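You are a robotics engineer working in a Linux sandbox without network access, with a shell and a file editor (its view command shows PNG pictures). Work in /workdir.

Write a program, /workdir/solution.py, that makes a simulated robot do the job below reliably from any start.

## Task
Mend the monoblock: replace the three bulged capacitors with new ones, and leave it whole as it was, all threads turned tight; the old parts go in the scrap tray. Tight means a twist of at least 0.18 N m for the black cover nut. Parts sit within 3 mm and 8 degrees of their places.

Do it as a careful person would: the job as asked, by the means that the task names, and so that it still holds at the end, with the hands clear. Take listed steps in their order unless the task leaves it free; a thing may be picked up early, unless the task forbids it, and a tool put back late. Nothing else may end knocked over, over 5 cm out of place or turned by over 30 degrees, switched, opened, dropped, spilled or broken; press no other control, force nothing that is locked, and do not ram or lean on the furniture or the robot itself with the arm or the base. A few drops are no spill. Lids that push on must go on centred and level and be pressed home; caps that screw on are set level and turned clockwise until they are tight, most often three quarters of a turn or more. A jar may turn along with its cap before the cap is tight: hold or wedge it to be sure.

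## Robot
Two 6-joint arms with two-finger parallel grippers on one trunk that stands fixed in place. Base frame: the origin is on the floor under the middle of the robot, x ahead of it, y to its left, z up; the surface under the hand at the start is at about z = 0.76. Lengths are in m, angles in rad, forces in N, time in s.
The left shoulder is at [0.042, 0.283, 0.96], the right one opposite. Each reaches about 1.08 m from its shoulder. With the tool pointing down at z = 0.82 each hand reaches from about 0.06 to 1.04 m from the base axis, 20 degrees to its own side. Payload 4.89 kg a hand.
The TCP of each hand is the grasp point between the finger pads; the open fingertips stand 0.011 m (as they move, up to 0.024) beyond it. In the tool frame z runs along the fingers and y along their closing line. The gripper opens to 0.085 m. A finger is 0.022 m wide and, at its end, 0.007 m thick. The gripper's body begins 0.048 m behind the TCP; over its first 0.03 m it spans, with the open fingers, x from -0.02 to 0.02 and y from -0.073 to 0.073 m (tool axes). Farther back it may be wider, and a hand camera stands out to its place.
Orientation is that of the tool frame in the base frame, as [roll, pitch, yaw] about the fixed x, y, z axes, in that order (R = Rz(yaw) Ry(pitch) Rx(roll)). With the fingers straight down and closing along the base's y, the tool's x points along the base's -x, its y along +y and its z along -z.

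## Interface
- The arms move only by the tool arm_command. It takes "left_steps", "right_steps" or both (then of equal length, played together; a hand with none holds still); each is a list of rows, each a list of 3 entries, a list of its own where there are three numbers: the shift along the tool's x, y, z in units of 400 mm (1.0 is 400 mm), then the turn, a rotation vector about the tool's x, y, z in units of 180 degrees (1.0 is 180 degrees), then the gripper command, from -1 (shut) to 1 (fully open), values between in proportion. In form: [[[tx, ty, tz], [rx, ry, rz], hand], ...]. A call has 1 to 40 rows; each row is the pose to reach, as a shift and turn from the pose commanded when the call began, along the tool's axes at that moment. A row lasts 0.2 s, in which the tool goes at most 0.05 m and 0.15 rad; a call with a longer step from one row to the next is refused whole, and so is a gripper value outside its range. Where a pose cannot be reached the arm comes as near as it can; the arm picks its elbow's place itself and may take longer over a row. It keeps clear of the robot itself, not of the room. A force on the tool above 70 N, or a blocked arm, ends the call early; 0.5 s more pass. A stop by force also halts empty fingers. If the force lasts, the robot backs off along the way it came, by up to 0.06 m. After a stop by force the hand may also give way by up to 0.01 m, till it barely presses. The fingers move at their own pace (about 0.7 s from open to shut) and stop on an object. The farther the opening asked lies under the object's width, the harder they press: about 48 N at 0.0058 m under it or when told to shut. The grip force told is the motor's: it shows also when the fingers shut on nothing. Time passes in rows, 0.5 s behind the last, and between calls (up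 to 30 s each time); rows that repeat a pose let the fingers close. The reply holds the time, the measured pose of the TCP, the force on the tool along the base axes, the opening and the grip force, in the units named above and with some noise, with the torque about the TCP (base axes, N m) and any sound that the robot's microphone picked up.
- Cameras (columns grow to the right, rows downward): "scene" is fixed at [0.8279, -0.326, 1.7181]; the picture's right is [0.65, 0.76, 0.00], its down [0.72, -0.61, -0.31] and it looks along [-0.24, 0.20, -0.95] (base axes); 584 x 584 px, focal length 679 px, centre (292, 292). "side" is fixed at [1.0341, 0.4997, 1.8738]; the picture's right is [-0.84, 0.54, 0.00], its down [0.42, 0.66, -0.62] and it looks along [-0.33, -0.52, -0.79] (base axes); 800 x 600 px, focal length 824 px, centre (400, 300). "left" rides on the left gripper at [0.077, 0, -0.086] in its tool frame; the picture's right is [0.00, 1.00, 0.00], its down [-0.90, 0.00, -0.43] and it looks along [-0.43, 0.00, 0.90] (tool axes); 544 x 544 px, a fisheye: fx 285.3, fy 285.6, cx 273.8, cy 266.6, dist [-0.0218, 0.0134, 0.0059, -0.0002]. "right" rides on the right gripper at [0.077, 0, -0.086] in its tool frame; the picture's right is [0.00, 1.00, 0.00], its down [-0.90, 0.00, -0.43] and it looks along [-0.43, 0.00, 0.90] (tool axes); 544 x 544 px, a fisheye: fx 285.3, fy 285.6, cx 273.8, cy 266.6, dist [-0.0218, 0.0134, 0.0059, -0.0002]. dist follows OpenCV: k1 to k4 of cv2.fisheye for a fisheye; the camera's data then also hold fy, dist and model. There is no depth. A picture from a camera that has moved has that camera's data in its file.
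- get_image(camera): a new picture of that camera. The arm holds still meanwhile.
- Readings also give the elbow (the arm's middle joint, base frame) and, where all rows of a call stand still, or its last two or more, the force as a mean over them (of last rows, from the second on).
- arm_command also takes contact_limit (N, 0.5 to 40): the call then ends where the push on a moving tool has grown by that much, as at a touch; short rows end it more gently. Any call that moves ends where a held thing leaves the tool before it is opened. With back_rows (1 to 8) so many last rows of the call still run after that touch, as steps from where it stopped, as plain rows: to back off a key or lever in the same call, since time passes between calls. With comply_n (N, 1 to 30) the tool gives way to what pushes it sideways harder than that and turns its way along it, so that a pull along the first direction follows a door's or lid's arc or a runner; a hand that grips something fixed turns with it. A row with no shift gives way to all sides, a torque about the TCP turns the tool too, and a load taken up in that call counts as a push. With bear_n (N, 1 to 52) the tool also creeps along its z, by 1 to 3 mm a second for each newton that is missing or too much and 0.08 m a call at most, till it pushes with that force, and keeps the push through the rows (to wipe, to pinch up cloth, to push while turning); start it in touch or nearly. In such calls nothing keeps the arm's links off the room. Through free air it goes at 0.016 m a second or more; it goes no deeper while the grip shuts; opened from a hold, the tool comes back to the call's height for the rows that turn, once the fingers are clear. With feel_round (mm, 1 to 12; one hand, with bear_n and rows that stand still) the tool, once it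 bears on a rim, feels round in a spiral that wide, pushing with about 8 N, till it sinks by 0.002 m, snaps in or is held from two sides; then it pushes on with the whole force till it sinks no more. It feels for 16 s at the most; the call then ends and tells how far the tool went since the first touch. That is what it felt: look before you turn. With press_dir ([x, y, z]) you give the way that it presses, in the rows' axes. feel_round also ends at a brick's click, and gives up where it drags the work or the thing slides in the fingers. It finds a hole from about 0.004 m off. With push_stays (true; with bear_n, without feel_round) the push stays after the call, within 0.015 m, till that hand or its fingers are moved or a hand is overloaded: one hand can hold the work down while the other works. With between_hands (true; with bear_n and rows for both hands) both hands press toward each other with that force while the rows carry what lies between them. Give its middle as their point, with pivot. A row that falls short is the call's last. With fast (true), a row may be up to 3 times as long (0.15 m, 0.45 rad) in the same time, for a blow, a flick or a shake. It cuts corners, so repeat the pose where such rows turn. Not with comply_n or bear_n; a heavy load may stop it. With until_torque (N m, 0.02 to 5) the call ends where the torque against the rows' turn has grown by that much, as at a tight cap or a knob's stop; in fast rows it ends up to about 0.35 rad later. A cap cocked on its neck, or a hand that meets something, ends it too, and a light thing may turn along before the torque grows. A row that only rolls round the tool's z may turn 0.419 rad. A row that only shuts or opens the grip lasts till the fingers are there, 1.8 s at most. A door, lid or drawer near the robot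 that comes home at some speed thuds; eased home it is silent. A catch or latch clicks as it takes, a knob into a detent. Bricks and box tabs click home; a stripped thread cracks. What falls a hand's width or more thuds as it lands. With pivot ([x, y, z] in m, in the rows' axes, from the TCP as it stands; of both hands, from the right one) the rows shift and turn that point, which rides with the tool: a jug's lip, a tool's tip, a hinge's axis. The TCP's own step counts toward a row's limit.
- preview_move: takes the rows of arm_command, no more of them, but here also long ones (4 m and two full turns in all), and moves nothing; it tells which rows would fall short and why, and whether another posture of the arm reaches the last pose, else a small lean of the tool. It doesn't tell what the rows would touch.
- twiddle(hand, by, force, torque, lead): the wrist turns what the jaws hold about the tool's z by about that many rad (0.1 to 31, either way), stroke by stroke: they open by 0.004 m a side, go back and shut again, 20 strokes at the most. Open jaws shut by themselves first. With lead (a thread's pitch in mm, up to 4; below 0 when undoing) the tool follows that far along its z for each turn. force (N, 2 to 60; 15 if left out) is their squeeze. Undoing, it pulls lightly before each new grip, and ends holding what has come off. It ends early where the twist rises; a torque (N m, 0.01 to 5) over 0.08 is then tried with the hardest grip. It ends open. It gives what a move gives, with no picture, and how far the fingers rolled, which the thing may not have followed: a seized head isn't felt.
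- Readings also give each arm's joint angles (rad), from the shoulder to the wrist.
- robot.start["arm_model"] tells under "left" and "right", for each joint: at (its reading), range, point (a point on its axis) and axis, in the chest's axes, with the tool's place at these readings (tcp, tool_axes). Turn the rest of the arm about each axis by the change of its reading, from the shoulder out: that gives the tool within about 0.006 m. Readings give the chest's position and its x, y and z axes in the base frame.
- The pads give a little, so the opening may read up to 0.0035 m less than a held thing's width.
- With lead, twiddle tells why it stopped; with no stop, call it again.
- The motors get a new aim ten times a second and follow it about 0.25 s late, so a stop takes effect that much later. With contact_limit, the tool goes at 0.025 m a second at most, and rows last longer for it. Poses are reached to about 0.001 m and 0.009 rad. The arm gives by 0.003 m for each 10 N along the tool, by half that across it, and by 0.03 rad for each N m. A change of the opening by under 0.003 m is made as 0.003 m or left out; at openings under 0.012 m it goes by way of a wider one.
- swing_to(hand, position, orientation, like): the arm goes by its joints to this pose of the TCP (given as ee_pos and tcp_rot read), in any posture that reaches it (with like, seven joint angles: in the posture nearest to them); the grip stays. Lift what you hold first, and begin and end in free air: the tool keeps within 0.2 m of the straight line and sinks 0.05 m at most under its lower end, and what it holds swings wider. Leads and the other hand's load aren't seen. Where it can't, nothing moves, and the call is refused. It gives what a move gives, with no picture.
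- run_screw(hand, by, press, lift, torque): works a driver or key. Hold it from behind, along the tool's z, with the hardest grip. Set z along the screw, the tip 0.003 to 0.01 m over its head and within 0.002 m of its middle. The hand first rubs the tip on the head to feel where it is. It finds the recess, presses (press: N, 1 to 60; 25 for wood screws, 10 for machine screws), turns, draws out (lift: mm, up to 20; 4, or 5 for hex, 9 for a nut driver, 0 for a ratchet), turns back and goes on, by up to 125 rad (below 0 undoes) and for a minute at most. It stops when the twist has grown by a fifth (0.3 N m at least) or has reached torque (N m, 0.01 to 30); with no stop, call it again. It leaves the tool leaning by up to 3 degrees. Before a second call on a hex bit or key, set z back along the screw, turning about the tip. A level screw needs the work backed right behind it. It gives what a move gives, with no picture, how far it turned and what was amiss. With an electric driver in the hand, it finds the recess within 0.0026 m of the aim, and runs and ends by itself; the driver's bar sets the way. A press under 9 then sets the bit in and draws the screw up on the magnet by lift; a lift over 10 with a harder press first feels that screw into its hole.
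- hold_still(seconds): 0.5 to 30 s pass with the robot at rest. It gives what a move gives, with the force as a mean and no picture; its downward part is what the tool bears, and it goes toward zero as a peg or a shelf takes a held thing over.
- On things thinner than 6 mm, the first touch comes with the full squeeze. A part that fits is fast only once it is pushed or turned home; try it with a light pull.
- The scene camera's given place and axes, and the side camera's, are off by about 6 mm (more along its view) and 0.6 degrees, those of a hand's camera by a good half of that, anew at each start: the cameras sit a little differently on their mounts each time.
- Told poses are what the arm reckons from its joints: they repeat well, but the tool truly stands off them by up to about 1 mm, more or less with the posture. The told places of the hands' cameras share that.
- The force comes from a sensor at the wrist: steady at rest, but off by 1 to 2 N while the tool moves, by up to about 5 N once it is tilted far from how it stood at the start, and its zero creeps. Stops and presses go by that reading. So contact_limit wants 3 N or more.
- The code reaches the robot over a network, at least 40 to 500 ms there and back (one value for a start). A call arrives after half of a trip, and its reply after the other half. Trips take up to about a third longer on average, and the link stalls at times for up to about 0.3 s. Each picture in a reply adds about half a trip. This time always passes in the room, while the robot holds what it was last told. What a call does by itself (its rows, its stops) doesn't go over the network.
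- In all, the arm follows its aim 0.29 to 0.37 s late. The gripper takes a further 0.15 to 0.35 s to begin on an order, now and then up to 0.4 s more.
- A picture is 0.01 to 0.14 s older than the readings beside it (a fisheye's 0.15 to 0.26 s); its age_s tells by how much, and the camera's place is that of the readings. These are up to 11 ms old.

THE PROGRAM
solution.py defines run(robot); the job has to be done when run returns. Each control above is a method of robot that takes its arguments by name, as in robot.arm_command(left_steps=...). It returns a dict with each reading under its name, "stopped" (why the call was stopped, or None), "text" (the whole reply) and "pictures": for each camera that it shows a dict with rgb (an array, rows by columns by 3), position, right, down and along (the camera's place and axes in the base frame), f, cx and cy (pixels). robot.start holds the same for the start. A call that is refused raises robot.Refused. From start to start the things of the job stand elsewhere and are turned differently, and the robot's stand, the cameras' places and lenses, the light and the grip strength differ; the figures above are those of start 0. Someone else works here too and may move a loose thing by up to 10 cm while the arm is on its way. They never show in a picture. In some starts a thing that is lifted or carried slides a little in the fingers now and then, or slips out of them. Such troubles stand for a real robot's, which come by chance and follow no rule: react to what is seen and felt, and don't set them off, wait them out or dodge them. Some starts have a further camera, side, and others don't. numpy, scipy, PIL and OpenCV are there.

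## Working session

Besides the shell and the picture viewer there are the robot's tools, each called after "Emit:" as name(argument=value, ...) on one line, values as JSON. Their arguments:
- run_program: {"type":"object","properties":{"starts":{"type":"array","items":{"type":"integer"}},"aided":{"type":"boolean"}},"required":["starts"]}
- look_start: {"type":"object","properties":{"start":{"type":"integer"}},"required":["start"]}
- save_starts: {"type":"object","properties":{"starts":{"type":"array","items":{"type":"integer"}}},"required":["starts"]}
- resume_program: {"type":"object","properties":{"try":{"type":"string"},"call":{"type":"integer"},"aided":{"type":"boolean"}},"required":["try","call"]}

Start 0 reads:
t: 0.0
left_ee_pos: [0.6806, 0.2038, 1.0226]
left_tcp_rot: [-3.141, 0.0, -3.142]
left_force: [0.1, -0.1, -0.1]
left_ft_torque: [0.02, 0.02, -0.01]
left_grip_width: 0.0853
left_grip_force: 0.0
left_joint angles: [0.129, 0.389, 0.0, 1.408, 1.799, 1.571, 0.129]
left_elbow: [0.2189, 0.392, 1.353]
right_ee_pos: [0.6603, -0.4053, 1.059]
right_tcp_rot: [-3.14, 0.0, 3.141]
right_force: [0.2, 0.2, -0.2]
right_ft_torque: [-0.03, 0.03, 0.0]
right_grip_width: 0.0853
right_grip_force: 0.0
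right_joint angles: [-0.201, 0.237, 0.0, 1.518, 1.756, 1.573, -0.201]
right_elbow: [0.159, -0.433, 1.373]
chest position: [0.0, 0.0001, 0.9599]
chest axes: [[1.0, -0.0002, 0.0], [0.0002, 1.0, 0.0], [0.0, 0.0, 1.0]]
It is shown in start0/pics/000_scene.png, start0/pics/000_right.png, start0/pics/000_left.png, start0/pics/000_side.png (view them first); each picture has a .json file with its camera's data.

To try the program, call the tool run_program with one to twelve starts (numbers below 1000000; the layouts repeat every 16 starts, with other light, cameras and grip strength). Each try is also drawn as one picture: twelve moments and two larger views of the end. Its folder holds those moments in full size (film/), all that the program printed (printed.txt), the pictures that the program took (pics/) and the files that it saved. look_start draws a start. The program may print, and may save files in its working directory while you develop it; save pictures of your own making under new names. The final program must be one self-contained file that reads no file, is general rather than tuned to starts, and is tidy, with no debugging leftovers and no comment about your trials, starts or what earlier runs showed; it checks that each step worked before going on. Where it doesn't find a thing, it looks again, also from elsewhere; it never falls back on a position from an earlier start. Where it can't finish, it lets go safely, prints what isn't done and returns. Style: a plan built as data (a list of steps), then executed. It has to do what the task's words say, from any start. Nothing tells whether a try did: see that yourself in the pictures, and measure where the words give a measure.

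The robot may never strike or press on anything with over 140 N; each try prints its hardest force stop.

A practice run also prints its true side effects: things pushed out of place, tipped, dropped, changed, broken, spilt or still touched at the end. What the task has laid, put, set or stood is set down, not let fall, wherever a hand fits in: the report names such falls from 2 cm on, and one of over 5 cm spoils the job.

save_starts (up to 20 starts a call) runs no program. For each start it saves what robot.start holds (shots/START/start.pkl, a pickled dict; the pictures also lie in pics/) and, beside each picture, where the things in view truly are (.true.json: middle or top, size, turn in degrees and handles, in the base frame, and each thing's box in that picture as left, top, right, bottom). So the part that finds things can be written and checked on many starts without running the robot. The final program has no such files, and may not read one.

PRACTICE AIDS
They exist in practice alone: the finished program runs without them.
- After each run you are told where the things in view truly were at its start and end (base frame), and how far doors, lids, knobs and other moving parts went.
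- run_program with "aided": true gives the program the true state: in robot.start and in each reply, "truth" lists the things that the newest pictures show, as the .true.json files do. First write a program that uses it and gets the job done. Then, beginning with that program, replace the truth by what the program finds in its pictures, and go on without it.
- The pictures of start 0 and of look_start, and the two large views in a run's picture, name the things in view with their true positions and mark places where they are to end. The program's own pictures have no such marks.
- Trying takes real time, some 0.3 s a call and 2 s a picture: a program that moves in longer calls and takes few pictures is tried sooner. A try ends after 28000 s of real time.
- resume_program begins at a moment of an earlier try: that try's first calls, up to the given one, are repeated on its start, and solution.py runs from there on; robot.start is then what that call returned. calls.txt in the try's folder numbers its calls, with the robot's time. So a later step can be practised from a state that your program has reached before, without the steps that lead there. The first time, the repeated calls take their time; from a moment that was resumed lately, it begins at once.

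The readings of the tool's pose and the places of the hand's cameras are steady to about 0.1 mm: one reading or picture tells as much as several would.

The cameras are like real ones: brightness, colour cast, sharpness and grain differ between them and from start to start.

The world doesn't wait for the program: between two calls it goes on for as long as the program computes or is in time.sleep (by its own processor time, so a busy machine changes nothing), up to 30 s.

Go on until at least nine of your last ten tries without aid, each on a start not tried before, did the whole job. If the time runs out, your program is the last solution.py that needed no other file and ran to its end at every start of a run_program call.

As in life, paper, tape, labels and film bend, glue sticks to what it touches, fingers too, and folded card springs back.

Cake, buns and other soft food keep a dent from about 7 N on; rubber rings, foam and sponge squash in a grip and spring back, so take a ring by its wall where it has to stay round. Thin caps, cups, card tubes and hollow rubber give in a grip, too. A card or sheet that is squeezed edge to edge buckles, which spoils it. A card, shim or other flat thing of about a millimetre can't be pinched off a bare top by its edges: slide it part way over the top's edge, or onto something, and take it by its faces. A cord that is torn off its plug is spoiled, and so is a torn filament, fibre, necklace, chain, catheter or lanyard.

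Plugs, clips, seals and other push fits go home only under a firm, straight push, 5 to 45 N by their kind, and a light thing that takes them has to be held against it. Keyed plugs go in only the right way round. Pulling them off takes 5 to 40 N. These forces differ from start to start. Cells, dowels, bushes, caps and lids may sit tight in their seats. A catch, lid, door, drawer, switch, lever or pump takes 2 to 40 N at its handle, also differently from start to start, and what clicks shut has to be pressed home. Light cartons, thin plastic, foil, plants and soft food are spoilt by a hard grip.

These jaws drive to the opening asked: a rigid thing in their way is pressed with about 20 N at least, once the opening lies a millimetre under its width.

```bash
cd /workdir; ls -laR . | head -60; cat start0/pics/*.json; nproc; free -g; python3 -c "import numpy, scipy, cv2, PIL; print(numpy.__version__, scipy.__version__, cv2.__version__, PIL.__version__)"
```

```text
.:
total 16
drwxr-xr-x  4 agent agent 4096 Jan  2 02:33 .
drwxr-xr-x 22 root  root  4096 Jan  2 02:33 ..
drwxr-xr-x  2 agent agent 4096 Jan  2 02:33 pics
drwxr-xr-x  3 agent agent 4096 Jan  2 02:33 start0

./pics:
total 8
drwxr-xr-x 2 agent agent 4096 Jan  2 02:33 .
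drwxr-xr-x 4 agent agent 4096 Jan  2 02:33 ..

./start0:
total 12
drwxr-xr-x 3 agent agent 4096 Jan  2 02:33 .
drwxr-xr-x 4 agent agent 4096 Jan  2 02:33 ..
drwxr-xr-x 2 agent agent 4096 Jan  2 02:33 pics

./start0/pics:
total 2096
drwxr-xr-x 2 agent agent   4096 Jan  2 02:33 .
drwxr-xr-x 3 agent agent   4096 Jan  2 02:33 ..
-rw-r--r-- 1 agent agent    273 Jan  1  1970 000_left.json
-rw-r--r-- 1 agent agent 426131 Jan  1  1970 000_left.png
-rw-r--r-- 1 agent agent    274 Jan  1  1970 000_right.json
-rw-r--r-- 1 agent agent 384210 Jan  1  1970 000_right.png
-rw-r--r-- 1 agent agent    196 Jan  1  1970 000_scene.json
-rw-r--r-- 1 agent agent 537505 Jan  1  1970 000_scene.png
-rw-r--r-- 1 agent agent    197 Jan  1  1970 000_side.json
-rw-r--r-- 1 agent agent 761901 Jan  1  1970 000_side.png
{"position": [0.6031, 0.2041, 1.1093], "right": [0.0012, 1.0, -0.002], "down": [0.9029, -0.0003, 0.4297], "along": [0.4297, -0.0024, -0.9029], "f": 285.3, "cx": 273.8, "cy": 266.6, "fy": 285.6, "dist": [-0.0218, 0.0134, 0.0059, -0.0002], "model": "fisheye", "age_s": 0.209}{"position": [0.5844, -0.4052, 1.1451], "right": [0.0007, 1.0, -0.0025], "down": [0.9028, 0.0004, 0.4301], "along": [0.4301, -0.0026, -0.9028], "f": 285.3, "cx": 273.8, "cy": 266.6, "fy": 285.6, "dist": [-0.0218, 0.0134, 0.0059, -0.0002], "model": "fisheye", "age_s": 0.172}{"position": [0.8279, -0.326, 1.7181], "right": [0.6468, 0.7627, 0.0], "down": [0.7239, -0.614, -0.3145], "along": [-0.2399, 0.2034, -0.9493], "f": 679.4, "cx": 292.0, "cy": 292.0, "age_s": 0.093}{"position": [1.0341, 0.4997, 1.8738], "right": [-0.8436, 0.537, 0.0], "down": [0.4218, 0.6626, -0.6189], "along": [-0.3323, -0.5221, -0.7855], "f": 824.2, "cx": 400.0, "cy": 300.0, "age_s": 0.077}2
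               total        used        free      shared  buff/cache   available
Mem:               3           0           3           0           0           3
Swap:              0           0           0
2.3.5 1.16.1 4.12.0 12.3.0
```

View /workdir/start0/pics/000_scene.png

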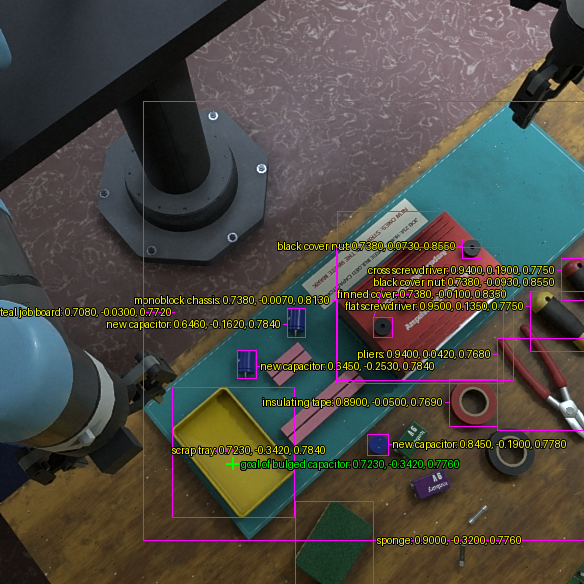

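View /workdir/start0/pics/000_right.png

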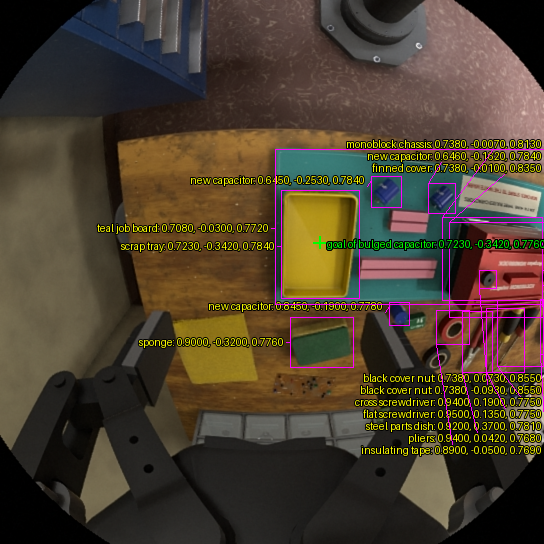

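View /workdir/start0/pics/000_left.png

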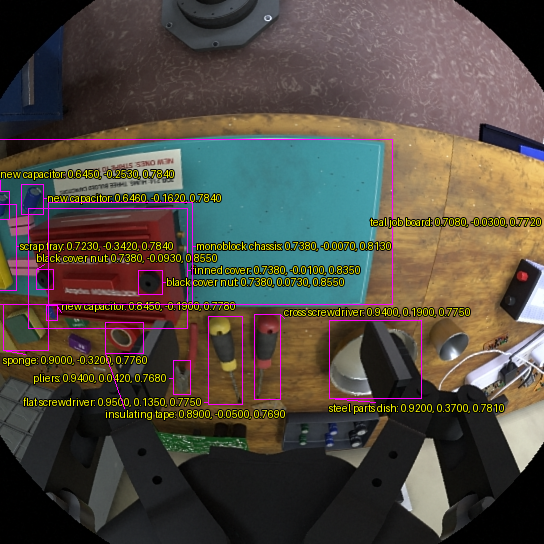

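View /workdir/start0/pics/000_side.png

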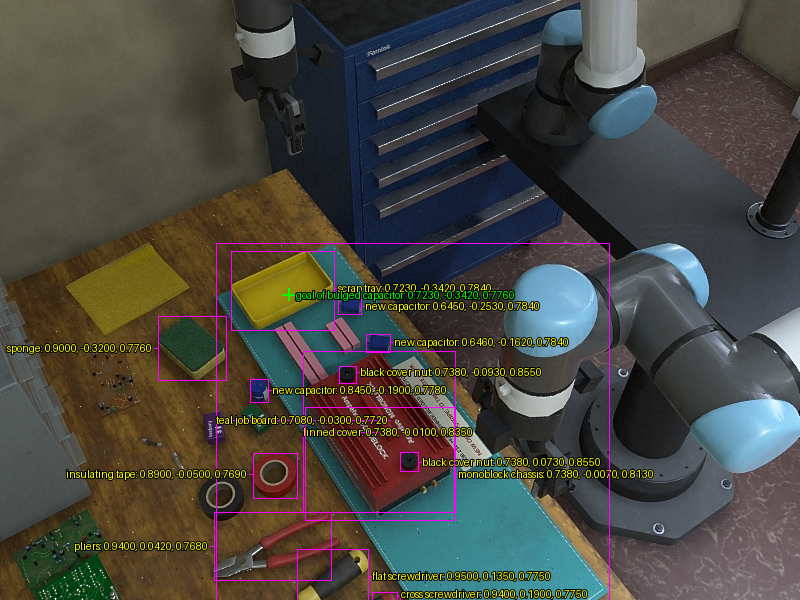

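Emit:
save_starts(starts=[0,1,2,3,4,5,6,7,8,9,10,11,12,13,14,15])

```text
shots/0: start.pkl, pics/000_scene.true.json, pics/000_right.true.json, pics/000_left.true.json, pics/000_side.true.json
shots/1: start.pkl, pics/000_scene.true.json, pics/000_right.true.json, pics/000_left.true.json, pics/000_side.true.json
shots/2: start.pkl, pics/000_scene.true.json, pics/000_right.true.json, pics/000_left.true.json, pics/000_side.true.json
shots/3: start.pkl, pics/000_scene.true.json, pics/000_right.true.json, pics/000_left.true.json, pics/000_side.true.json
shots/4: start.pkl, pics/000_scene.true.json, pics/000_right.true.json, pics/000_left.true.json, pics/000_side.true.json
shots/5: start.pkl, pics/000_scene.true.json, pics/000_right.true.json, pics/000_left.true.json, pics/000_side.true.json
shots/6: start.pkl, pics/000_scene.true.json, pics/000_right.true.json, pics/000_left.true.json, pics/000_side.true.json
shots/7: start.pkl, pics/000_scene.true.json, pics/000_right.true.json, pics/000_left.true.json, pics/000_side.true.json
shots/8: start.pkl, pics/000_scene.true.json, pics/000_right.true.json, pics/000_left.true.json, pics/000_side.true.json
shots/9: start.pkl, pics/000_scene.true.json, pics/000_right.true.json, pics/000_left.true.json, pics/000_side.true.json
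shots/10: start.pkl, pics/000_scene.true.json, pics/000_right.true.json, pics/000_left.true.json, pics/000_side.true.json
shots/11: start.pkl, pics/000_scene.true.json, pics/000_right.true.json, pics/000_left.true.json, pics/000_side.true.json
shots/12: start.pkl, pics/000_scene.true.json, pics/000_right.true.json, pics/000_left.true.json, pics/000_side.true.json
shots/13: start.pkl, pics/000_scene.true.json, pics/000_right.true.json, pics/000_left.true.json, pics/000_side.true.json
shots/14: start.pkl, pics/000_scene.true.json, pics/000_right.true.json, pics/000_left.true.json, pics/000_side.true.json
shots/15: start.pkl, pics/000_scene.true.json, pics/000_right.true.json, pics/000_left.true.json, pics/000_side.true.json
```

```bash
cd /workdir; ls -la shots/0 shots/0/pics; python3 -c "
import json,pickle
print(json.dumps(json.load(open('shots/0/pics/000_scene.true.json')),indent=None))
s=pickle.load(open('shots/0/start.pkl','rb'))
for k,v in s.items():
    if k=='pictures':
        for c,p in v.items(): print(c,{kk:(vv if kk!='rgb' else vv.shape) for kk,vv in p.items()})
    else: print(k,repr(v))
"
```

```text
shots/0:
total 4160
drwxr-xr-x  3 agent agent    4096 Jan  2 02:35 .
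drwxr-xr-x 18 agent agent    4096 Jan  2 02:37 ..
drwxr-xr-x  2 agent agent    4096 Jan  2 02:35 pics
-rw-r--r--  1 agent agent 4243990 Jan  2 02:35 start.pkl

shots/0/pics:
total 2096
drwxr-xr-x 2 agent agent   4096 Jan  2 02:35 .
drwxr-xr-x 3 agent agent   4096 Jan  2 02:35 ..
-rw-r--r-- 1 agent agent    273 Jan  1  1970 000_left.json
-rw-r--r-- 1 agent agent 414474 Jan  1  1970 000_left.png
-rw-r--r-- 1 agent agent   2856 Jan  1  1970 000_left.true.json
-rw-r--r-- 1 agent agent    274 Jan  1  1970 000_right.json
-rw-r--r-- 1 agent agent 375072 Jan  1  1970 000_right.png
-rw-r--r-- 1 agent agent   2871 Jan  1  1970 000_right.true.json
-rw-r--r-- 1 agent agent    196 Jan  1  1970 000_scene.json
-rw-r--r-- 1 agent agent 536522 Jan  1  1970 000_scene.png
-rw-r--r-- 1 agent agent   2842 Jan  1  1970 000_scene.true.json
-rw-r--r-- 1 agent agent    197 Jan  1  1970 000_side.json
-rw-r--r-- 1 agent agent 771713 Jan  1  1970 000_side.png
-rw-r--r-- 1 agent agent   2842 Jan  1  1970 000_side.true.json
{"time_s": 0.0, "things": [{"name": "finned cover", "centre": [0.738, -0.01, 0.835], "size": [0.2, 0.13, 0.066], "yaw": -90.0, "tilt": 0, "foot_top_z": [0.802, 0.868], "box": [337, 211, 513, 380]}, {"name": "new capacitor", "centre": [0.645, -0.253, 0.784], "size": [0.025, 0.025, 0.037], "yaw": 47.0, "tilt": 90, "foot_top_z": [0.772, 0.797], "box": [237, 350, 256, 378]}, {"name": "new capacitor", "centre": [0.845, -0.19, 0.778], "size": [0.025, 0.025, 0.037], "yaw": -49.0, "tilt": 180, "foot_top_z": [0.76, 0.797], "box": [367, 434, 388, 455]}, {"name": "new capacitor", "centre": [0.646, -0.162, 0.784], "size": [0.025, 0.025, 0.037], "yaw": 46.0, "tilt": 90, "foot_top_z": [0.772, 0.797], "box": [287, 308, 305, 337]}, {"name": "black cover nut", "centre": [0.738, 0.073, 0.855], "size":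 [0.024, 0.024, 0.014], "yaw": -90.0, "tilt": 0, "foot_top_z": [0.848, 0.862], "box": [462, 239, 481, 258]}, {"name": "black cover nut", "centre": [0.738, -0.093, 0.855], "size": [0.024, 0.024, 0.014], "yaw": -90.0, "tilt": 0, "foot_top_z": [0.848, 0.862], "box": [373, 317, 392, 337]}, {"name": "scrap tray", "top": [0.723, -0.342, 0.776], "size": [0.086, 0.14], "yaw": -90.0}, {"name": "scrap tray", "centre": [0.723, -0.342, 0.784], "size": [0.095, 0.15, 0.025], "yaw": -90.0, "tilt": 0, "foot_top_z": [0.772, 0.797], "box": [172, 387, 294, 517]}, {"name": "monoblock chassis", "centre": [0.738, -0.007, 0.813], "size": [0.207, 0.13, 0.083], "yaw": -90.0, "tilt": 0, "foot_top_z": [0.772, 0.855], "box": [336, 247, 503, 383]}, {"name": "teal job board", "centre": [0.708, -0.03, 0.772], "size": [0.74, 0.23, 0.025], "yaw": -90.0, "tilt": 0, "foot_top_z": [0.76, 0.785], "box": [143, 101, 584, 540]}, {"name": "cross screwdriver", "centre": [0.94, 0.19, 0.775], "size": [0.204, 0.034, 0.031], "yaw": -6.0, "tilt": 0, "foot_top_z": [0.76, 0.791], "handles": [[0.884, 0.196, 0.775]], "box": [561, 258, 584, 300]}, {"name": "flat screwdriver", "centre": [0.95, 0.135, 0.775], "size": [0.214, 0.034, 0.031], "yaw": 5.0, "tilt": 0, "foot_top_z": [0.76, 0.791], "handles": [[0.89, 0.13, 0.775]], "box": [530, 291, 584, 351]}, {"name": "sponge", "centre": [0.9, -0.32, 0.776], "corners": [[0.94, -0.356, 0.763], [0.917, -0.269, 0.763], [0.859, -0.285, 0.763], [0.883, -0.371, 0.789]], "top_z": 0.792, "box": [295, 501, 373, 584]}, {"name": "steel parts dish", "centre": [0.92, 0.37, 0.781], "size": [0.15, 0.146, 0.042], "yaw": -90.0, "tilt": 0, "foot_top_z": [0.76, 0.802]}, {"name": "pliers", "centre": [0.94, 0.042, 0.768], "size": [0.173, 0.04, 0.016], "yaw": -10.0, "tilt": 1, "foot_top_z": [0.758, 0.777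], "handles": [[0.901, 0.057, 0.767]], "box": [497, 338, 584, 430]}, {"name": "insulating tape", "centre": [0.89, -0.05, 0.769], "size": [0.062, 0.062, 0.019], "yaw": -90.0, "tilt": 0, "foot_top_z": [0.76, 0.779], "box": [449, 379, 497, 426]}]}
stopped None
text 't: 0.0\nleft_ee_pos: [0.6806, 0.2038, 1.0226]\nleft_tcp_rot: [-3.141, 0.0, -3.142]\nleft_force: [0.1, -0.1, -0.1]\nleft_ft_torque: [0.02, 0.02, -0.01]\nleft_grip_width: 0.0853\nleft_grip_force: 0.0\nleft_joint angles: [0.129, 0.389, 0.0, 1.408, 1.799, 1.571, 0.129]\nleft_elbow: [0.2189, 0.392, 1.353]\nright_ee_pos: [0.6603, -0.4053, 1.059]\nright_tcp_rot: [-3.14, 0.0, 3.141]\nright_force: [0.2, 0.2, -0.2]\nright_ft_torque: [-0.03, 0.03, 0.0]\nright_grip_width: 0.0853\nright_grip_force: 0.0\nright_joint angles: [-0.201, 0.237, 0.0, 1.518, 1.756, 1.573, -0.201]\nright_elbow: [0.159, -0.433, 1.373]\nchest position: [0.0, 0.0001, 0.9599]\nchest axes: [[1.0, -0.0002, 0.0], [0.0002, 1.0, 0.0], [0.0, 0.0, 1.0]]'
t 0.0
left_ee_pos [0.6806, 0.2038, 1.0226]
left_tcp_rot [-3.141, 0.0, -3.142]
left_force [0.1, -0.1, -0.1]
left_ft_torque [0.02, 0.02, -0.01]
left_grip_width 0.0853
left_grip_force 0.0
left_joint angles [0.129, 0.389, 0.0, 1.408, 1.799, 1.571, 0.129]
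left_elbow [0.2189, 0.392, 1.353]
right_ee_pos [0.6603, -0.4053, 1.059]
right_tcp_rot [-3.14, 0.0, 3.141]
right_force [0.2, 0.2, -0.2]
right_ft_torque [-0.03, 0.03, 0.0]
right_grip_width 0.0853
right_grip_force 0.0
right_joint angles [-0.201, 0.237, 0.0, 1.518, 1.756, 1.573, -0.201]
right_elbow [0.159, -0.433, 1.373]
chest position [0.0, 0.0001, 0.9599]
chest axes [[1.0, -0.0002, 0.0], [0.0002, 1.0, 0.0], [0.0, 0.0, 1.0]]
scene {'position': array([ 0.8279, -0.326 ,  1.7181]), 'right': array([0.6468, 0.7627, 0.    ]), 'down': array([ 0.7239, -0.614 , -0.3145]), 'along': array([-0.2399,  0.2034, -0.9493]), 'f': 679.4, 'cx': 292.0, 'cy': 292.0, 'age_s': 0.093, 'rgb': (584, 584, 3)}
right {'position': array([ 0.5844, -0.4052,  1.1451]), 'right': array([ 7.0e-04,  1.0e+00, -2.5e-03]), 'down': array([9.028e-01, 4.000e-04, 4.301e-01]), 'along': array([ 0.4301, -0.0026, -0.9028]), 'f': 285.3, 'cx': 273.8, 'cy': 266.6, 'fy': 285.6, 'dist': array([-0.0218,  0.0134,  0.0059, -0.0002]), 'model': 'fisheye', 'age_s': 0.172, 'rgb': (544, 544, 3)}
left {'position': array([0.6031, 0.2041, 1.1093]), 'right': array([ 0.0012,  1.    , -0.002 ]), 'down': array([ 9.029e-01, -3.000e-04,  4.297e-01]), 'along': array([ 0.4297, -0.0024, -0.9029]), 'f': 285.3, 'cx': 273.8, 'cy': 266.6, 'fy': 285.6, 'dist': array([-0.0218,  0.0134,  0.0059, -0.0002]), 'model': 'fisheye', 'age_s': 0.209, 'rgb': (544, 544, 3)}
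side {'position': array([1.0341, 0.4997, 1.8738]), 'right': array([-0.8436,  0.537 ,  0.    ]), 'down': array([ 0.4218,  0.6626, -0.6189]), 'along': array([-0.3323, -0.5221, -0.7855]), 'f': 824.2, 'cx': 400.0, 'cy': 300.0, 'age_s': 0.077, 'rgb': (600, 800, 3)}
arm_model {'left': {'at': [0.1295, 0.38973, 0.00017, 1.40918, 1.79891, 1.57027, 0.12915], 'range': [[-2.96706, 2.96706], [-1.65806, 1.95477], [0.0, 0.0], [0.03491, 2.86234], [-1.15192, 4.76475], [-2.96706, 2.96706], [-3.05433, 3.05433]], 'point': [[0.06, 0.42, 0.0], [0.0422, 0.2832, 0.0], [0.0422, 0.2832, 0.0], [0.2192, 0.3922, 0.3931], [0.5978, 0.3429, 0.3045], [0.5814, 0.217, 0.3045], [0.6806, 0.204, 0.2045]], 'axis': [[0.0, 0.0, -1.0], [0.1291, 0.9916, 0.0], [0.0, 0.0, 0.0], [0.1291, 0.9916, 0.0], [-0.1291, -0.9916, 0.0], [0.9916, -0.1291, 0.0], [0.0001, 0.0005, 1.0]], 'slides': [False, False, False, False, False, False, False], 'tcp': [0.6806, 0.2039, 0.0625], 'tool_axes': [[-1.0, 0.0002, 0.0001], [0.0002, 1.0, -0.0005], [-0.0001, -0.0005, -1.0]]}, 'right': {'at': [-0.20001, 0.23789, 0.0, 1.51774, 1.75615, 1.57184, -0.20019], 'range': [[-2.96706, 2.96706], [-1.65806, 1.95477], [0.0, 0.0], [0.03491, 2.86234], [-1.15192, 4.76475], [-2.96706, 2.96706], [-3.05433, 3.05433]], 'point': [[0.06, -0.42, 0.0], [0.0874, -0.2848, 0.0], [0.0874, -0.2848, 0.0], [0.1595, -0.433, 0.413], [0.5372, -0.5096, 0.341], [0.5624, -0.3851, 0.341], [0.6604, -0.4051, 0.2411]], 'axis': [[0.0, 0.0, 1.0], [0.1986, 0.9801, 0.0], [0.0, 0.0, 0.0], [0.1986, 0.9801, 0.0], [-0.1986, -0.9801, 0.0], [-0.9801, 0.1986, -0.0005], [0.0003, -0.0011, -1.0]], 'slides': [False, False, False, False, False, False, False], 'tcp': [0.6605, -0.4052, 0.099], 'tool_axes': [[-1.0, -0.0003, -0.0003], [-0.0003, 1.0, -0.0011], [0.0003, -0.0011, -1.0]]}}
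```

```bash
cd /workdir; mkdir -p tmp; cat > tmp/tab.py <<'E'
import json,pickle,glob,sys
for s in range(16):
    d={}
    for f in glob.glob(f'shots/{s}/pics/*.true.json'):
        for t in json.load(open(f))['things']:
            d[(t['name'],tuple(t.get('centre',t.get('top'))))]=t
    st=pickle.load(open(f'shots/{s}/start.pkl','rb'))
    print('==',s,list(st['pictures']),st['left_ee_pos'],st['right_ee_pos'],st['chest position'],st['left_tcp_rot'])
    for k,t in sorted(d.items()):
        if any(w in k[0] for w in ['cap','cover','tray','chassis','board']) and 'centre' in t:
            print('   ',k[0],t['centre'],t.get('size'),t.get('yaw'),t.get('tilt'),t.get('foot_top_z'))
    print('    others',[ (k[0],k[1]) for k in d if not any(w in k[0] for w in ['cap','cover','tray','chassis','board'])])
E
python3 tmp/tab.py
```

```text
== 0 ['scene', 'right', 'left', 'side'] [0.6806, 0.2038, 1.0226] [0.6603, -0.4053, 1.059] [0.0, 0.0001, 0.9599] [-3.141, 0.0, -3.142]
    black cover nut [0.738, -0.093, 0.855] [0.024, 0.024, 0.014] -90.0 0 [0.848, 0.862]
    black cover nut [0.738, 0.073, 0.855] [0.024, 0.024, 0.014] -90.0 0 [0.848, 0.862]
    finned cover [0.738, -0.01, 0.835] [0.2, 0.13, 0.066] -90.0 0 [0.802, 0.868]
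    monoblock chassis [0.738, -0.007, 0.813] [0.207, 0.13, 0.083] -90.0 0 [0.772, 0.855]
    new capacitor [0.645, -0.253, 0.784] [0.025, 0.025, 0.037] 47.0 90 [0.772, 0.797]
    new capacitor [0.646, -0.162, 0.784] [0.025, 0.025, 0.037] 46.0 90 [0.772, 0.797]
    new capacitor [0.845, -0.19, 0.778] [0.025, 0.025, 0.037] -49.0 180 [0.76, 0.797]
    scrap tray [0.723, -0.342, 0.784] [0.095, 0.15, 0.025] -90.0 0 [0.772, 0.797]
    teal job board [0.708, -0.03, 0.772] [0.74, 0.23, 0.025] -90.0 0 [0.76, 0.785]
    others [('cross screwdriver', (0.94, 0.19, 0.775)), ('flat screwdriver', (0.95, 0.135, 0.775)), ('sponge', (0.9, -0.32, 0.776)), ('steel parts dish', (0.92, 0.37, 0.781)), ('pliers', (0.94, 0.042, 0.768)), ('insulating tape', (0.89, -0.05, 0.769))]
== 1 ['scene', 'right', 'left', 'side'] [0.6095, 0.1402, 1.0718] [0.6281, -0.3866, 1.0804] [-0.0001, -0.0002, 0.9601] [3.142, 0.0, 3.142]
    black cover nut [0.738, -0.143, 0.855] [0.024, 0.024, 0.014] -90.0 0 [0.848, 0.862]
    black cover nut [0.738, 0.023, 0.855] [0.024, 0.024, 0.014] -90.0 0 [0.848, 0.862]
    finned cover [0.738, -0.06, 0.835] [0.2, 0.13, 0.066] -90.0 0 [0.802, 0.868]
    monoblock chassis [0.738, -0.057, 0.813] [0.207, 0.13, 0.083] -90.0 0 [0.772, 0.855]
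    new capacitor [0.641, -0.3, 0.784] [0.025, 0.025, 0.037] 63.0 90 [0.772, 0.797]
    new capacitor [0.644, 0.015, 0.784] [0.025, 0.025, 0.037] 39.0 90 [0.772, 0.797]
    new capacitor [0.84, -0.198, 0.772] [0.025, 0.025, 0.037] -6.0 90 [0.755, 0.79]
    scrap tray [0.723, -0.392, 0.784] [0.095, 0.15, 0.025] -90.0 0 [0.772, 0.797]
    teal job board [0.708, -0.08, 0.772] [0.74, 0.23, 0.025] -90.0 0 [0.76, 0.785]
    others [('sponge', (0.9, -0.37, 0.776)), ('block battery', (0.87, -0.202, 0.768)), ('cross screwdriver', (0.94, 0.14, 0.775)), ('flat screwdriver', (0.95, 0.085, 0.775))]
== 2 ['scene', 'right', 'left', 'side'] [0.5329, 0.1727, 1.025] [0.6239, -0.2712, 1.0765] [0.0, -0.0, 0.9601] [-3.14, -0.003, 3.141]
    black cover nut [0.838, -0.093, 0.855] [0.024, 0.024, 0.014] -90.0 0 [0.848, 0.862]
    black cover nut [0.838, 0.073, 0.855] [0.024, 0.024, 0.014] -90.0 0 [0.848, 0.862]
    finned cover [0.838, -0.01, 0.835] [0.2, 0.13, 0.066] -90.0 0 [0.802, 0.868]
    monoblock chassis [0.838, -0.007, 0.813] [0.207, 0.13, 0.083] -90.0 0 [0.772, 0.855]
    new capacitor [0.736, -0.165, 0.784] [0.025, 0.025, 0.037] -55.0 90 [0.772, 0.797]
    new capacitor [0.824, -0.142, 0.784] [0.025, 0.025, 0.037] 87.0 90 [0.772, 0.797]
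    new capacitor [0.946, 0.022, 0.772] [0.025, 0.025, 0.037] 31.0 90 [0.755, 0.79]
    scrap tray [0.825, -0.326, 0.784] [0.095, 0.15, 0.025] 70.0 0 [0.772, 0.797]
    teal job board [0.808, -0.03, 0.772] [0.74, 0.23, 0.025] -90.0 0 [0.76, 0.785]
    others []
== 3 ['scene', 'right', 'left', 'side'] [0.6299, 0.185, 1.0253] [0.5558, -0.3652, 1.0898] [-0.0001, 0.0001, 0.9599] [3.141, 0.0, -3.141]
    black cover nut [0.788, -0.093, 0.855] [0.024, 0.024, 0.014] -90.0 0 [0.848, 0.862]
    black cover nut [0.788, 0.073, 0.855] [0.024, 0.024, 0.014] -90.0 0 [0.848, 0.862]
    finned cover [0.788, -0.01, 0.835] [0.2, 0.13, 0.066] -90.0 0 [0.802, 0.868]
    monoblock chassis [0.788, -0.007, 0.813] [0.207, 0.13, 0.083] -90.0 0 [0.772, 0.855]
    new capacitor [0.673, -0.082, 0.785] [0.025, 0.025, 0.037] 21.0 90 [0.772, 0.797]
    new capacitor [0.691, -0.247, 0.785] [0.025, 0.025, 0.037] -57.0 90 [0.77, 0.799]
    new capacitor [0.73, -0.142, 0.785] [0.025, 0.025, 0.037] 73.0 90 [0.77, 0.799]
    scrap tray [0.773, -0.342, 0.784] [0.095, 0.15, 0.025] -90.0 0 [0.772, 0.797]
    teal job board [0.758, -0.03, 0.772] [0.74, 0.23, 0.025] -90.0 0 [0.76, 0.785]
    others [('cross screwdriver', (0.99, 0.19, 0.775)), ('flat screwdriver', (1.0, 0.135, 0.775))]
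== 4 ['scene', 'right', 'left', 'side'] [0.5464, 0.126, 1.0854] [0.6086, -0.3807, 1.077] [0.0001, 0.0002, 0.96] [-3.141, 0.0, 3.142]
    black cover nut [0.838, -0.093, 0.855] [0.024, 0.024, 0.014] -90.0 0 [0.848, 0.862]
    black cover nut [0.838, 0.073, 0.855] [0.024, 0.024, 0.014] -90.0 0 [0.848, 0.862]
    finned cover [0.838, -0.01, 0.835] [0.2, 0.13, 0.066] -90.0 0 [0.802, 0.868]
    monoblock chassis [0.838, -0.007, 0.813] [0.207, 0.13, 0.083] -90.0 0 [0.772, 0.855]
    new capacitor [0.709, -0.171, 0.784] [0.025, 0.025, 0.037] 89.0 90 [0.772, 0.797]
    new capacitor [0.732, -0.107, 0.784] [0.025, 0.025, 0.037] 112.0 90 [0.772, 0.797]
    new capacitor [0.899, -0.144, 0.784] [0.025, 0.025, 0.037] 29.0 90 [0.772, 0.797]
    scrap tray [0.823, -0.342, 0.784] [0.095, 0.15, 0.025] -90.0 0 [0.772, 0.797]
    teal job board [0.808, -0.03, 0.772] [0.74, 0.23, 0.025] -90.0 0 [0.76, 0.785]
    others []
== 5 ['scene', 'right', 'left', 'side'] [0.6158, 0.1492, 1.0839] [0.6322, -0.4411, 1.0375] [0.0, 0.0001, 0.96] [-3.141, 0.0, -3.141]
    black cover nut [0.788, -0.143, 0.855] [0.024, 0.024, 0.014] -90.0 0 [0.848, 0.862]
    black cover nut [0.788, 0.023, 0.855] [0.024, 0.024, 0.014] -90.0 0 [0.848, 0.862]
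    finned cover [0.788, -0.06, 0.835] [0.2, 0.13, 0.066] -90.0 0 [0.802, 0.868]
    monoblock chassis [0.788, -0.057, 0.813] [0.207, 0.13, 0.083] -90.0 0 [0.772, 0.855]
    new capacitor [0.7, -0.312, 0.784] [0.025, 0.025, 0.037] 103.0 90 [0.772, 0.797]
    new capacitor [0.765, -0.199, 0.784] [0.025, 0.025, 0.037] 46.0 90 [0.772, 0.797]
    new capacitor [0.844, -0.225, 0.784] [0.025, 0.025, 0.037] 112.0 90 [0.772, 0.797]
    scrap tray [0.773, -0.392, 0.784] [0.095, 0.15, 0.025] -90.0 0 [0.772, 0.797]
    teal job board [0.758, -0.08, 0.772] [0.74, 0.23, 0.025] -90.0 0 [0.76, 0.785]
    others [('sponge', (0.95, -0.37, 0.776))]
== 6 ['scene', 'right', 'left', 'side'] [0.5396, 0.1522, 1.0361] [0.574, -0.3471, 1.0657] [-0.0, -0.0001, 0.96] [-3.14, 0.002, -3.142]
    black cover nut [0.738, -0.093, 0.855] [0.024, 0.024, 0.014] -90.0 0 [0.848, 0.862]
    black cover nut [0.738, 0.073, 0.855] [0.024, 0.024, 0.014] -90.0 0 [0.848, 0.862]
    finned cover [0.738, -0.01, 0.835] [0.2, 0.13, 0.066] -90.0 0 [0.802, 0.868]
    monoblock chassis [0.738, -0.007, 0.813] [0.207, 0.13, 0.083] -90.0 0 [0.772, 0.855]
    new capacitor [0.629, 0.007, 0.784] [0.025, 0.025, 0.037] 45.0 90 [0.772, 0.797]
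    new capacitor [0.633, -0.151, 0.784] [0.025, 0.025, 0.037] -80.0 90 [0.772, 0.797]
    new capacitor [0.636, -0.23, 0.784] [0.025, 0.025, 0.037] 5.0 90 [0.772, 0.797]
    scrap tray [0.746, -0.342, 0.784] [0.095, 0.15, 0.025] -64.0 0 [0.772, 0.797]
    teal job board [0.708, -0.03, 0.772] [0.74, 0.23, 0.025] -90.0 0 [0.76, 0.785]
    others [('sponge', (0.9, -0.32, 0.776))]
== 7 ['scene', 'right', 'left', 'side'] [0.5924, 0.146, 1.0208] [0.5481, -0.2972, 1.0973] [0.0002, -0.0001, 0.9599] [3.141, -0.002, 3.14]
    black cover nut [0.838, -0.093, 0.855] [0.024, 0.024, 0.014] -90.0 0 [0.848, 0.862]
    black cover nut [0.838, 0.073, 0.855] [0.024, 0.024, 0.014] -90.0 0 [0.848, 0.862]
    finned cover [0.838, -0.01, 0.835] [0.2, 0.13, 0.066] -90.0 0 [0.802, 0.868]
    monoblock chassis [0.838, -0.007, 0.813] [0.207, 0.13, 0.083] -90.0 0 [0.772, 0.855]
    new capacitor [0.723, -0.184, 0.785] [0.025, 0.025, 0.037] 25.0 90 [0.769, 0.8]
    new capacitor [0.781, -0.145, 0.785] [0.025, 0.025, 0.037] -30.0 90 [0.77, 0.799]
    new capacitor [0.946, 0.009, 0.772] [0.025, 0.025, 0.037] -159.0 90 [0.755, 0.79]
    scrap tray [0.769, -0.316, 0.784] [0.095, 0.15, 0.025] -88.0 0 [0.772, 0.797]
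    teal job board [0.808, -0.03, 0.772] [0.74, 0.23, 0.025] -90.0 0 [0.76, 0.785]
    others []
== 8 ['scene', 'right', 'left', 'side'] [0.5552, 0.0763, 1.0826] [0.5946, -0.4022, 1.0929] [0.0, 0.0, 0.9601] [-3.142, 0.0, -3.141]
    black cover nut [0.788, -0.143, 0.855] [0.024, 0.024, 0.014] -90.0 0 [0.848, 0.862]
    black cover nut [0.788, 0.023, 0.855] [0.024, 0.024, 0.014] -90.0 0 [0.848, 0.862]
    finned cover [0.788, -0.06, 0.835] [0.2, 0.13, 0.066] -90.0 0 [0.802, 0.868]
    monoblock chassis [0.788, -0.056, 0.813] [0.207, 0.13, 0.083] -90.0 0 [0.772, 0.855]
    new capacitor [0.696, -0.273, 0.785] [0.025, 0.025, 0.037] 13.0 90 [0.771, 0.798]
    new capacitor [0.711, -0.192, 0.784] [0.025, 0.025, 0.037] 91.0 90 [0.772, 0.797]
    new capacitor [0.896, -0.021, 0.772] [0.025, 0.025, 0.037] -106.0 90 [0.756, 0.789]
    scrap tray [0.773, -0.392, 0.784] [0.095, 0.15, 0.025] -90.0 0 [0.772, 0.797]
    teal job board [0.758, -0.08, 0.772] [0.74, 0.23, 0.025] -90.0 0 [0.76, 0.785]
    others []
== 9 ['scene', 'right', 'left', 'side'] [0.6086, 0.1154, 1.0226] [0.6237, -0.4391, 1.0732] [0.0, 0.0001, 0.9601] [3.142, 0.0, -3.141]
    black cover nut [0.688, -0.143, 0.855] [0.024, 0.024, 0.014] -90.0 0 [0.848, 0.862]
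    black cover nut [0.688, 0.023, 0.855] [0.024, 0.024, 0.014] -90.0 0 [0.848, 0.862]
    finned cover [0.688, -0.06, 0.835] [0.2, 0.13, 0.066] -90.0 0 [0.802, 0.868]
    monoblock chassis [0.688, -0.057, 0.813] [0.207, 0.13, 0.083] -90.0 0 [0.772, 0.855]
    new capacitor [0.678, -0.29, 0.784] [0.025, 0.025, 0.037] -17.0 90 [0.771, 0.797]
    new capacitor [0.767, -0.327, 0.785] [0.025, 0.025, 0.037] 175.0 90 [0.77, 0.799]
    new capacitor [0.793, -0.14, 0.772] [0.025, 0.025, 0.037] 122.0 90 [0.76, 0.785]
    scrap tray [0.647, -0.373, 0.784] [0.095, 0.15, 0.025] -91.0 0 [0.772, 0.797]
    teal job board [0.658, -0.08, 0.772] [0.74, 0.23, 0.025] -90.0 0 [0.76, 0.785]
    others [('cross screwdriver', (0.89, 0.14, 0.775)), ('flat screwdriver', (0.9, 0.085, 0.775)), ('sponge', (0.85, -0.37, 0.776)), ('pliers', (0.89, -0.008, 0.768)), ('insulating tape', (0.84, -0.1, 0.769)), ('steel parts dish', (0.87, 0.32, 0.781))]
== 10 ['scene', 'right', 'left', 'side'] [0.5537, 0.0857, 1.0258] [0.572, -0.4023, 1.1172] [0.0001, 0.0001, 0.9598] [3.141, 0.0, 3.141]
    black cover nut [0.738, -0.143, 0.855] [0.024, 0.024, 0.014] -90.0 0 [0.848, 0.862]
    black cover nut [0.738, 0.023, 0.855] [0.024, 0.024, 0.014] -90.0 0 [0.848, 0.862]
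    finned cover [0.738, -0.06, 0.835] [0.2, 0.13, 0.066] -90.0 0 [0.802, 0.868]
    monoblock chassis [0.738, -0.057, 0.813] [0.207, 0.13, 0.083] -90.0 0 [0.772, 0.855]
    new capacitor [0.623, -0.124, 0.785] [0.025, 0.025, 0.037] 50.0 90 [0.77, 0.799]
    new capacitor [0.637, -0.039, 0.785] [0.025, 0.025, 0.037] -63.0 90 [0.769, 0.8]
    new capacitor [0.825, -0.244, 0.784] [0.025, 0.025, 0.037] 91.0 89 [0.769, 0.799]
    scrap tray [0.723, -0.392, 0.784] [0.095, 0.15, 0.025] -90.0 0 [0.772, 0.797]
    teal job board [0.708, -0.08, 0.772] [0.74, 0.23, 0.025] -90.0 0 [0.76, 0.785]
    others []
== 11 ['scene', 'right', 'left', 'side'] [0.5566, 0.0666, 1.0997] [0.5739, -0.3243, 1.0585] [0.0001, 0.0001, 0.9601] [-3.142, 0.0, -3.141]
    black cover nut [0.888, -0.193, 0.855] [0.024, 0.024, 0.014] -90.0 0 [0.848, 0.862]
    black cover nut [0.888, -0.027, 0.855] [0.024, 0.024, 0.014] -90.0 0 [0.848, 0.862]
    finned cover [0.888, -0.11, 0.835] [0.2, 0.13, 0.066] -90.0 0 [0.802, 0.868]
    new capacitor [0.779, -0.14, 0.784] [0.025, 0.025, 0.037] -10.0 90 [0.771, 0.797]
    new capacitor [0.787, -0.297, 0.784] [0.025, 0.025, 0.037] 14.0 90 [0.771, 0.797]
    new capacitor [0.986, -0.2, 0.778] [0.025, 0.025, 0.037] -106.0 180 [0.76, 0.797]
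    scrap tray [0.873, -0.442, 0.784] [0.095, 0.15, 0.025] -90.0 0 [0.772, 0.797]
    teal job board [0.858, -0.13, 0.772] [0.74, 0.23, 0.025] -90.0 0 [0.76, 0.785]
    others []
== 12 ['scene', 'right', 'left', 'side'] [0.6755, 0.2908, 1.0559] [0.5124, -0.3165, 1.1233] [0.0, -0.0001, 0.9601] [-3.138, 0.0, -3.142]
    black cover nut [0.788, -0.093, 0.855] [0.024, 0.024, 0.014] -90.0 0 [0.848, 0.862]
    black cover nut [0.788, 0.073, 0.855] [0.024, 0.024, 0.014] -90.0 0 [0.848, 0.862]
    finned cover [0.788, -0.01, 0.835] [0.2, 0.13, 0.066] -90.0 0 [0.802, 0.868]
    monoblock chassis [0.788, -0.006, 0.813] [0.207, 0.13, 0.083] -90.0 0 [0.772, 0.855]
    new capacitor [0.661, -0.083, 0.784] [0.025, 0.025, 0.037] 60.0 90 [0.772, 0.797]
    new capacitor [0.747, -0.159, 0.784] [0.025, 0.025, 0.037] -63.0 90 [0.772, 0.797]
    new capacitor [0.897, 0.028, 0.772] [0.025, 0.025, 0.037] 77.0 90 [0.758, 0.787]
    scrap tray [0.773, -0.342, 0.784] [0.095, 0.15, 0.025] -90.0 0 [0.772, 0.797]
    teal job board [0.758, -0.03, 0.772] [0.74, 0.23, 0.025] -90.0 0 [0.76, 0.785]
    others [('steel parts dish', (0.97, 0.37, 0.781)), ('cross screwdriver', (0.99, 0.19, 0.775)), ('steel cup', (0.94, 0.51, 0.785)), ('flat screwdriver', (1.0, 0.135, 0.775))]
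== 13 ['scene', 'right', 'left', 'side'] [0.5257, 0.1948, 1.0873] [0.5571, -0.3124, 1.0484] [0.0, 0.0, 0.9599] [3.142, 0.0, -3.141]
    black cover nut [0.788, -0.093, 0.855] [0.024, 0.024, 0.014] -90.0 0 [0.848, 0.862]
    black cover nut [0.788, 0.073, 0.855] [0.024, 0.024, 0.014] -90.0 0 [0.848, 0.862]
    finned cover [0.788, -0.01, 0.835] [0.2, 0.13, 0.066] -90.0 0 [0.802, 0.868]
    monoblock chassis [0.788, -0.007, 0.813] [0.207, 0.13, 0.083] -90.0 0 [0.772, 0.855]
    new capacitor [0.689, -0.155, 0.784] [0.025, 0.025, 0.037] 68.0 90 [0.772, 0.797]
    new capacitor [0.808, -0.246, 0.796] [0.025, 0.025, 0.037] -94.0 0 [0.778, 0.815]
    new capacitor [0.886, 0.026, 0.772] [0.025, 0.025, 0.037] 1.0 90 [0.76, 0.785]
    scrap tray [0.773, -0.342, 0.784] [0.095, 0.15, 0.025] -90.0 0 [0.772, 0.797]
    teal job board [0.758, -0.03, 0.772] [0.74, 0.23, 0.025] -90.0 0 [0.76, 0.785]
    others []
== 14 ['scene', 'right', 'left', 'side'] [0.5509, 0.1047, 1.0742] [0.5727, -0.2948, 1.0719] [0.0, -0.0001, 0.96] [3.141, -0.002, -3.141]
    black cover nut [0.788, -0.143, 0.855] [0.024, 0.024, 0.014] -90.0 0 [0.848, 0.862]
    black cover nut [0.788, 0.023, 0.855] [0.024, 0.024, 0.014] -90.0 0 [0.848, 0.862]
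    finned cover [0.788, -0.06, 0.835] [0.2, 0.13, 0.066] -90.0 0 [0.802, 0.868]
    monoblock chassis [0.788, -0.057, 0.813] [0.207, 0.13, 0.083] -90.0 0 [0.772, 0.855]
    new capacitor [0.832, -0.184, 0.785] [0.025, 0.025, 0.037] 52.0 90 [0.77, 0.799]
    new capacitor [0.845, -0.282, 0.785] [0.025, 0.025, 0.037] 158.0 90 [0.771, 0.798]
    new capacitor [0.896, 0.012, 0.772] [0.025, 0.025, 0.037] 160.0 90 [0.755, 0.79]
    scrap tray [0.773, -0.392, 0.784] [0.095, 0.15, 0.025] -90.0 0 [0.772, 0.797]
    teal job board [0.758, -0.08, 0.772] [0.74, 0.23, 0.025] -90.0 0 [0.76, 0.785]
    others []
== 15 ['scene', 'right', 'left', 'side'] [0.5308, 0.1805, 1.0964] [0.5622, -0.2654, 1.0872] [-0.0001, -0.0001, 0.9598] [3.141, 0.002, 3.141]
    black cover nut [0.738, -0.093, 0.855] [0.024, 0.024, 0.014] -90.0 0 [0.848, 0.862]
    black cover nut [0.738, 0.073, 0.855] [0.024, 0.024, 0.014] -90.0 0 [0.848, 0.862]
    finned cover [0.738, -0.01, 0.835] [0.2, 0.13, 0.066] -90.0 0 [0.802, 0.868]
    monoblock chassis [0.738, -0.007, 0.813] [0.207, 0.13, 0.083] -90.0 0 [0.772, 0.855]
    new capacitor [0.601, -0.219, 0.784] [0.025, 0.025, 0.037] 81.0 89 [0.769, 0.799]
    new capacitor [0.621, -0.05, 0.785] [0.025, 0.025, 0.037] 23.0 90 [0.77, 0.799]
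    new capacitor [0.779, 0.152, 0.785] [0.025, 0.025, 0.037] -40.0 90 [0.77, 0.799]
    scrap tray [0.724, -0.327, 0.784] [0.095, 0.15, 0.025] 91.0 0 [0.772, 0.797]
    teal job board [0.708, -0.03, 0.772] [0.74, 0.23, 0.025] -90.0 0 [0.76, 0.785]
    others []
```

```bash
cd /workdir; cat > tmp/mont.py <<'E'
import cv2,numpy as np,pickle
for cam in ['scene','left','right']:
  for part in range(2):
    ims=[]
    for s in range(part*8,part*8+8):
        im=cv2.imread(f'shots/{s}/pics/000_{cam}.png'); im=cv2.resize(im,(500,500),interpolation=cv2.INTER_AREA)
        cv2.putText(im,str(s),(5,25),0,1,(0,255,255),2); ims.append(im)
    cv2.imwrite(f'tmp/m_{cam}{part}.jpg',np.vstack([np.hstack(ims[i:i+4]) for i in (0,4)]))
im=cv2.imread('shots/0/pics/000_scene.png')
cv2.imwrite('tmp/a.png',cv2.resize(im[180:560,160:540],None,fx=3,fy=3,interpolation=cv2.INTER_CUBIC))
E
python3 tmp/mont.py
```

```text
(no output)
```

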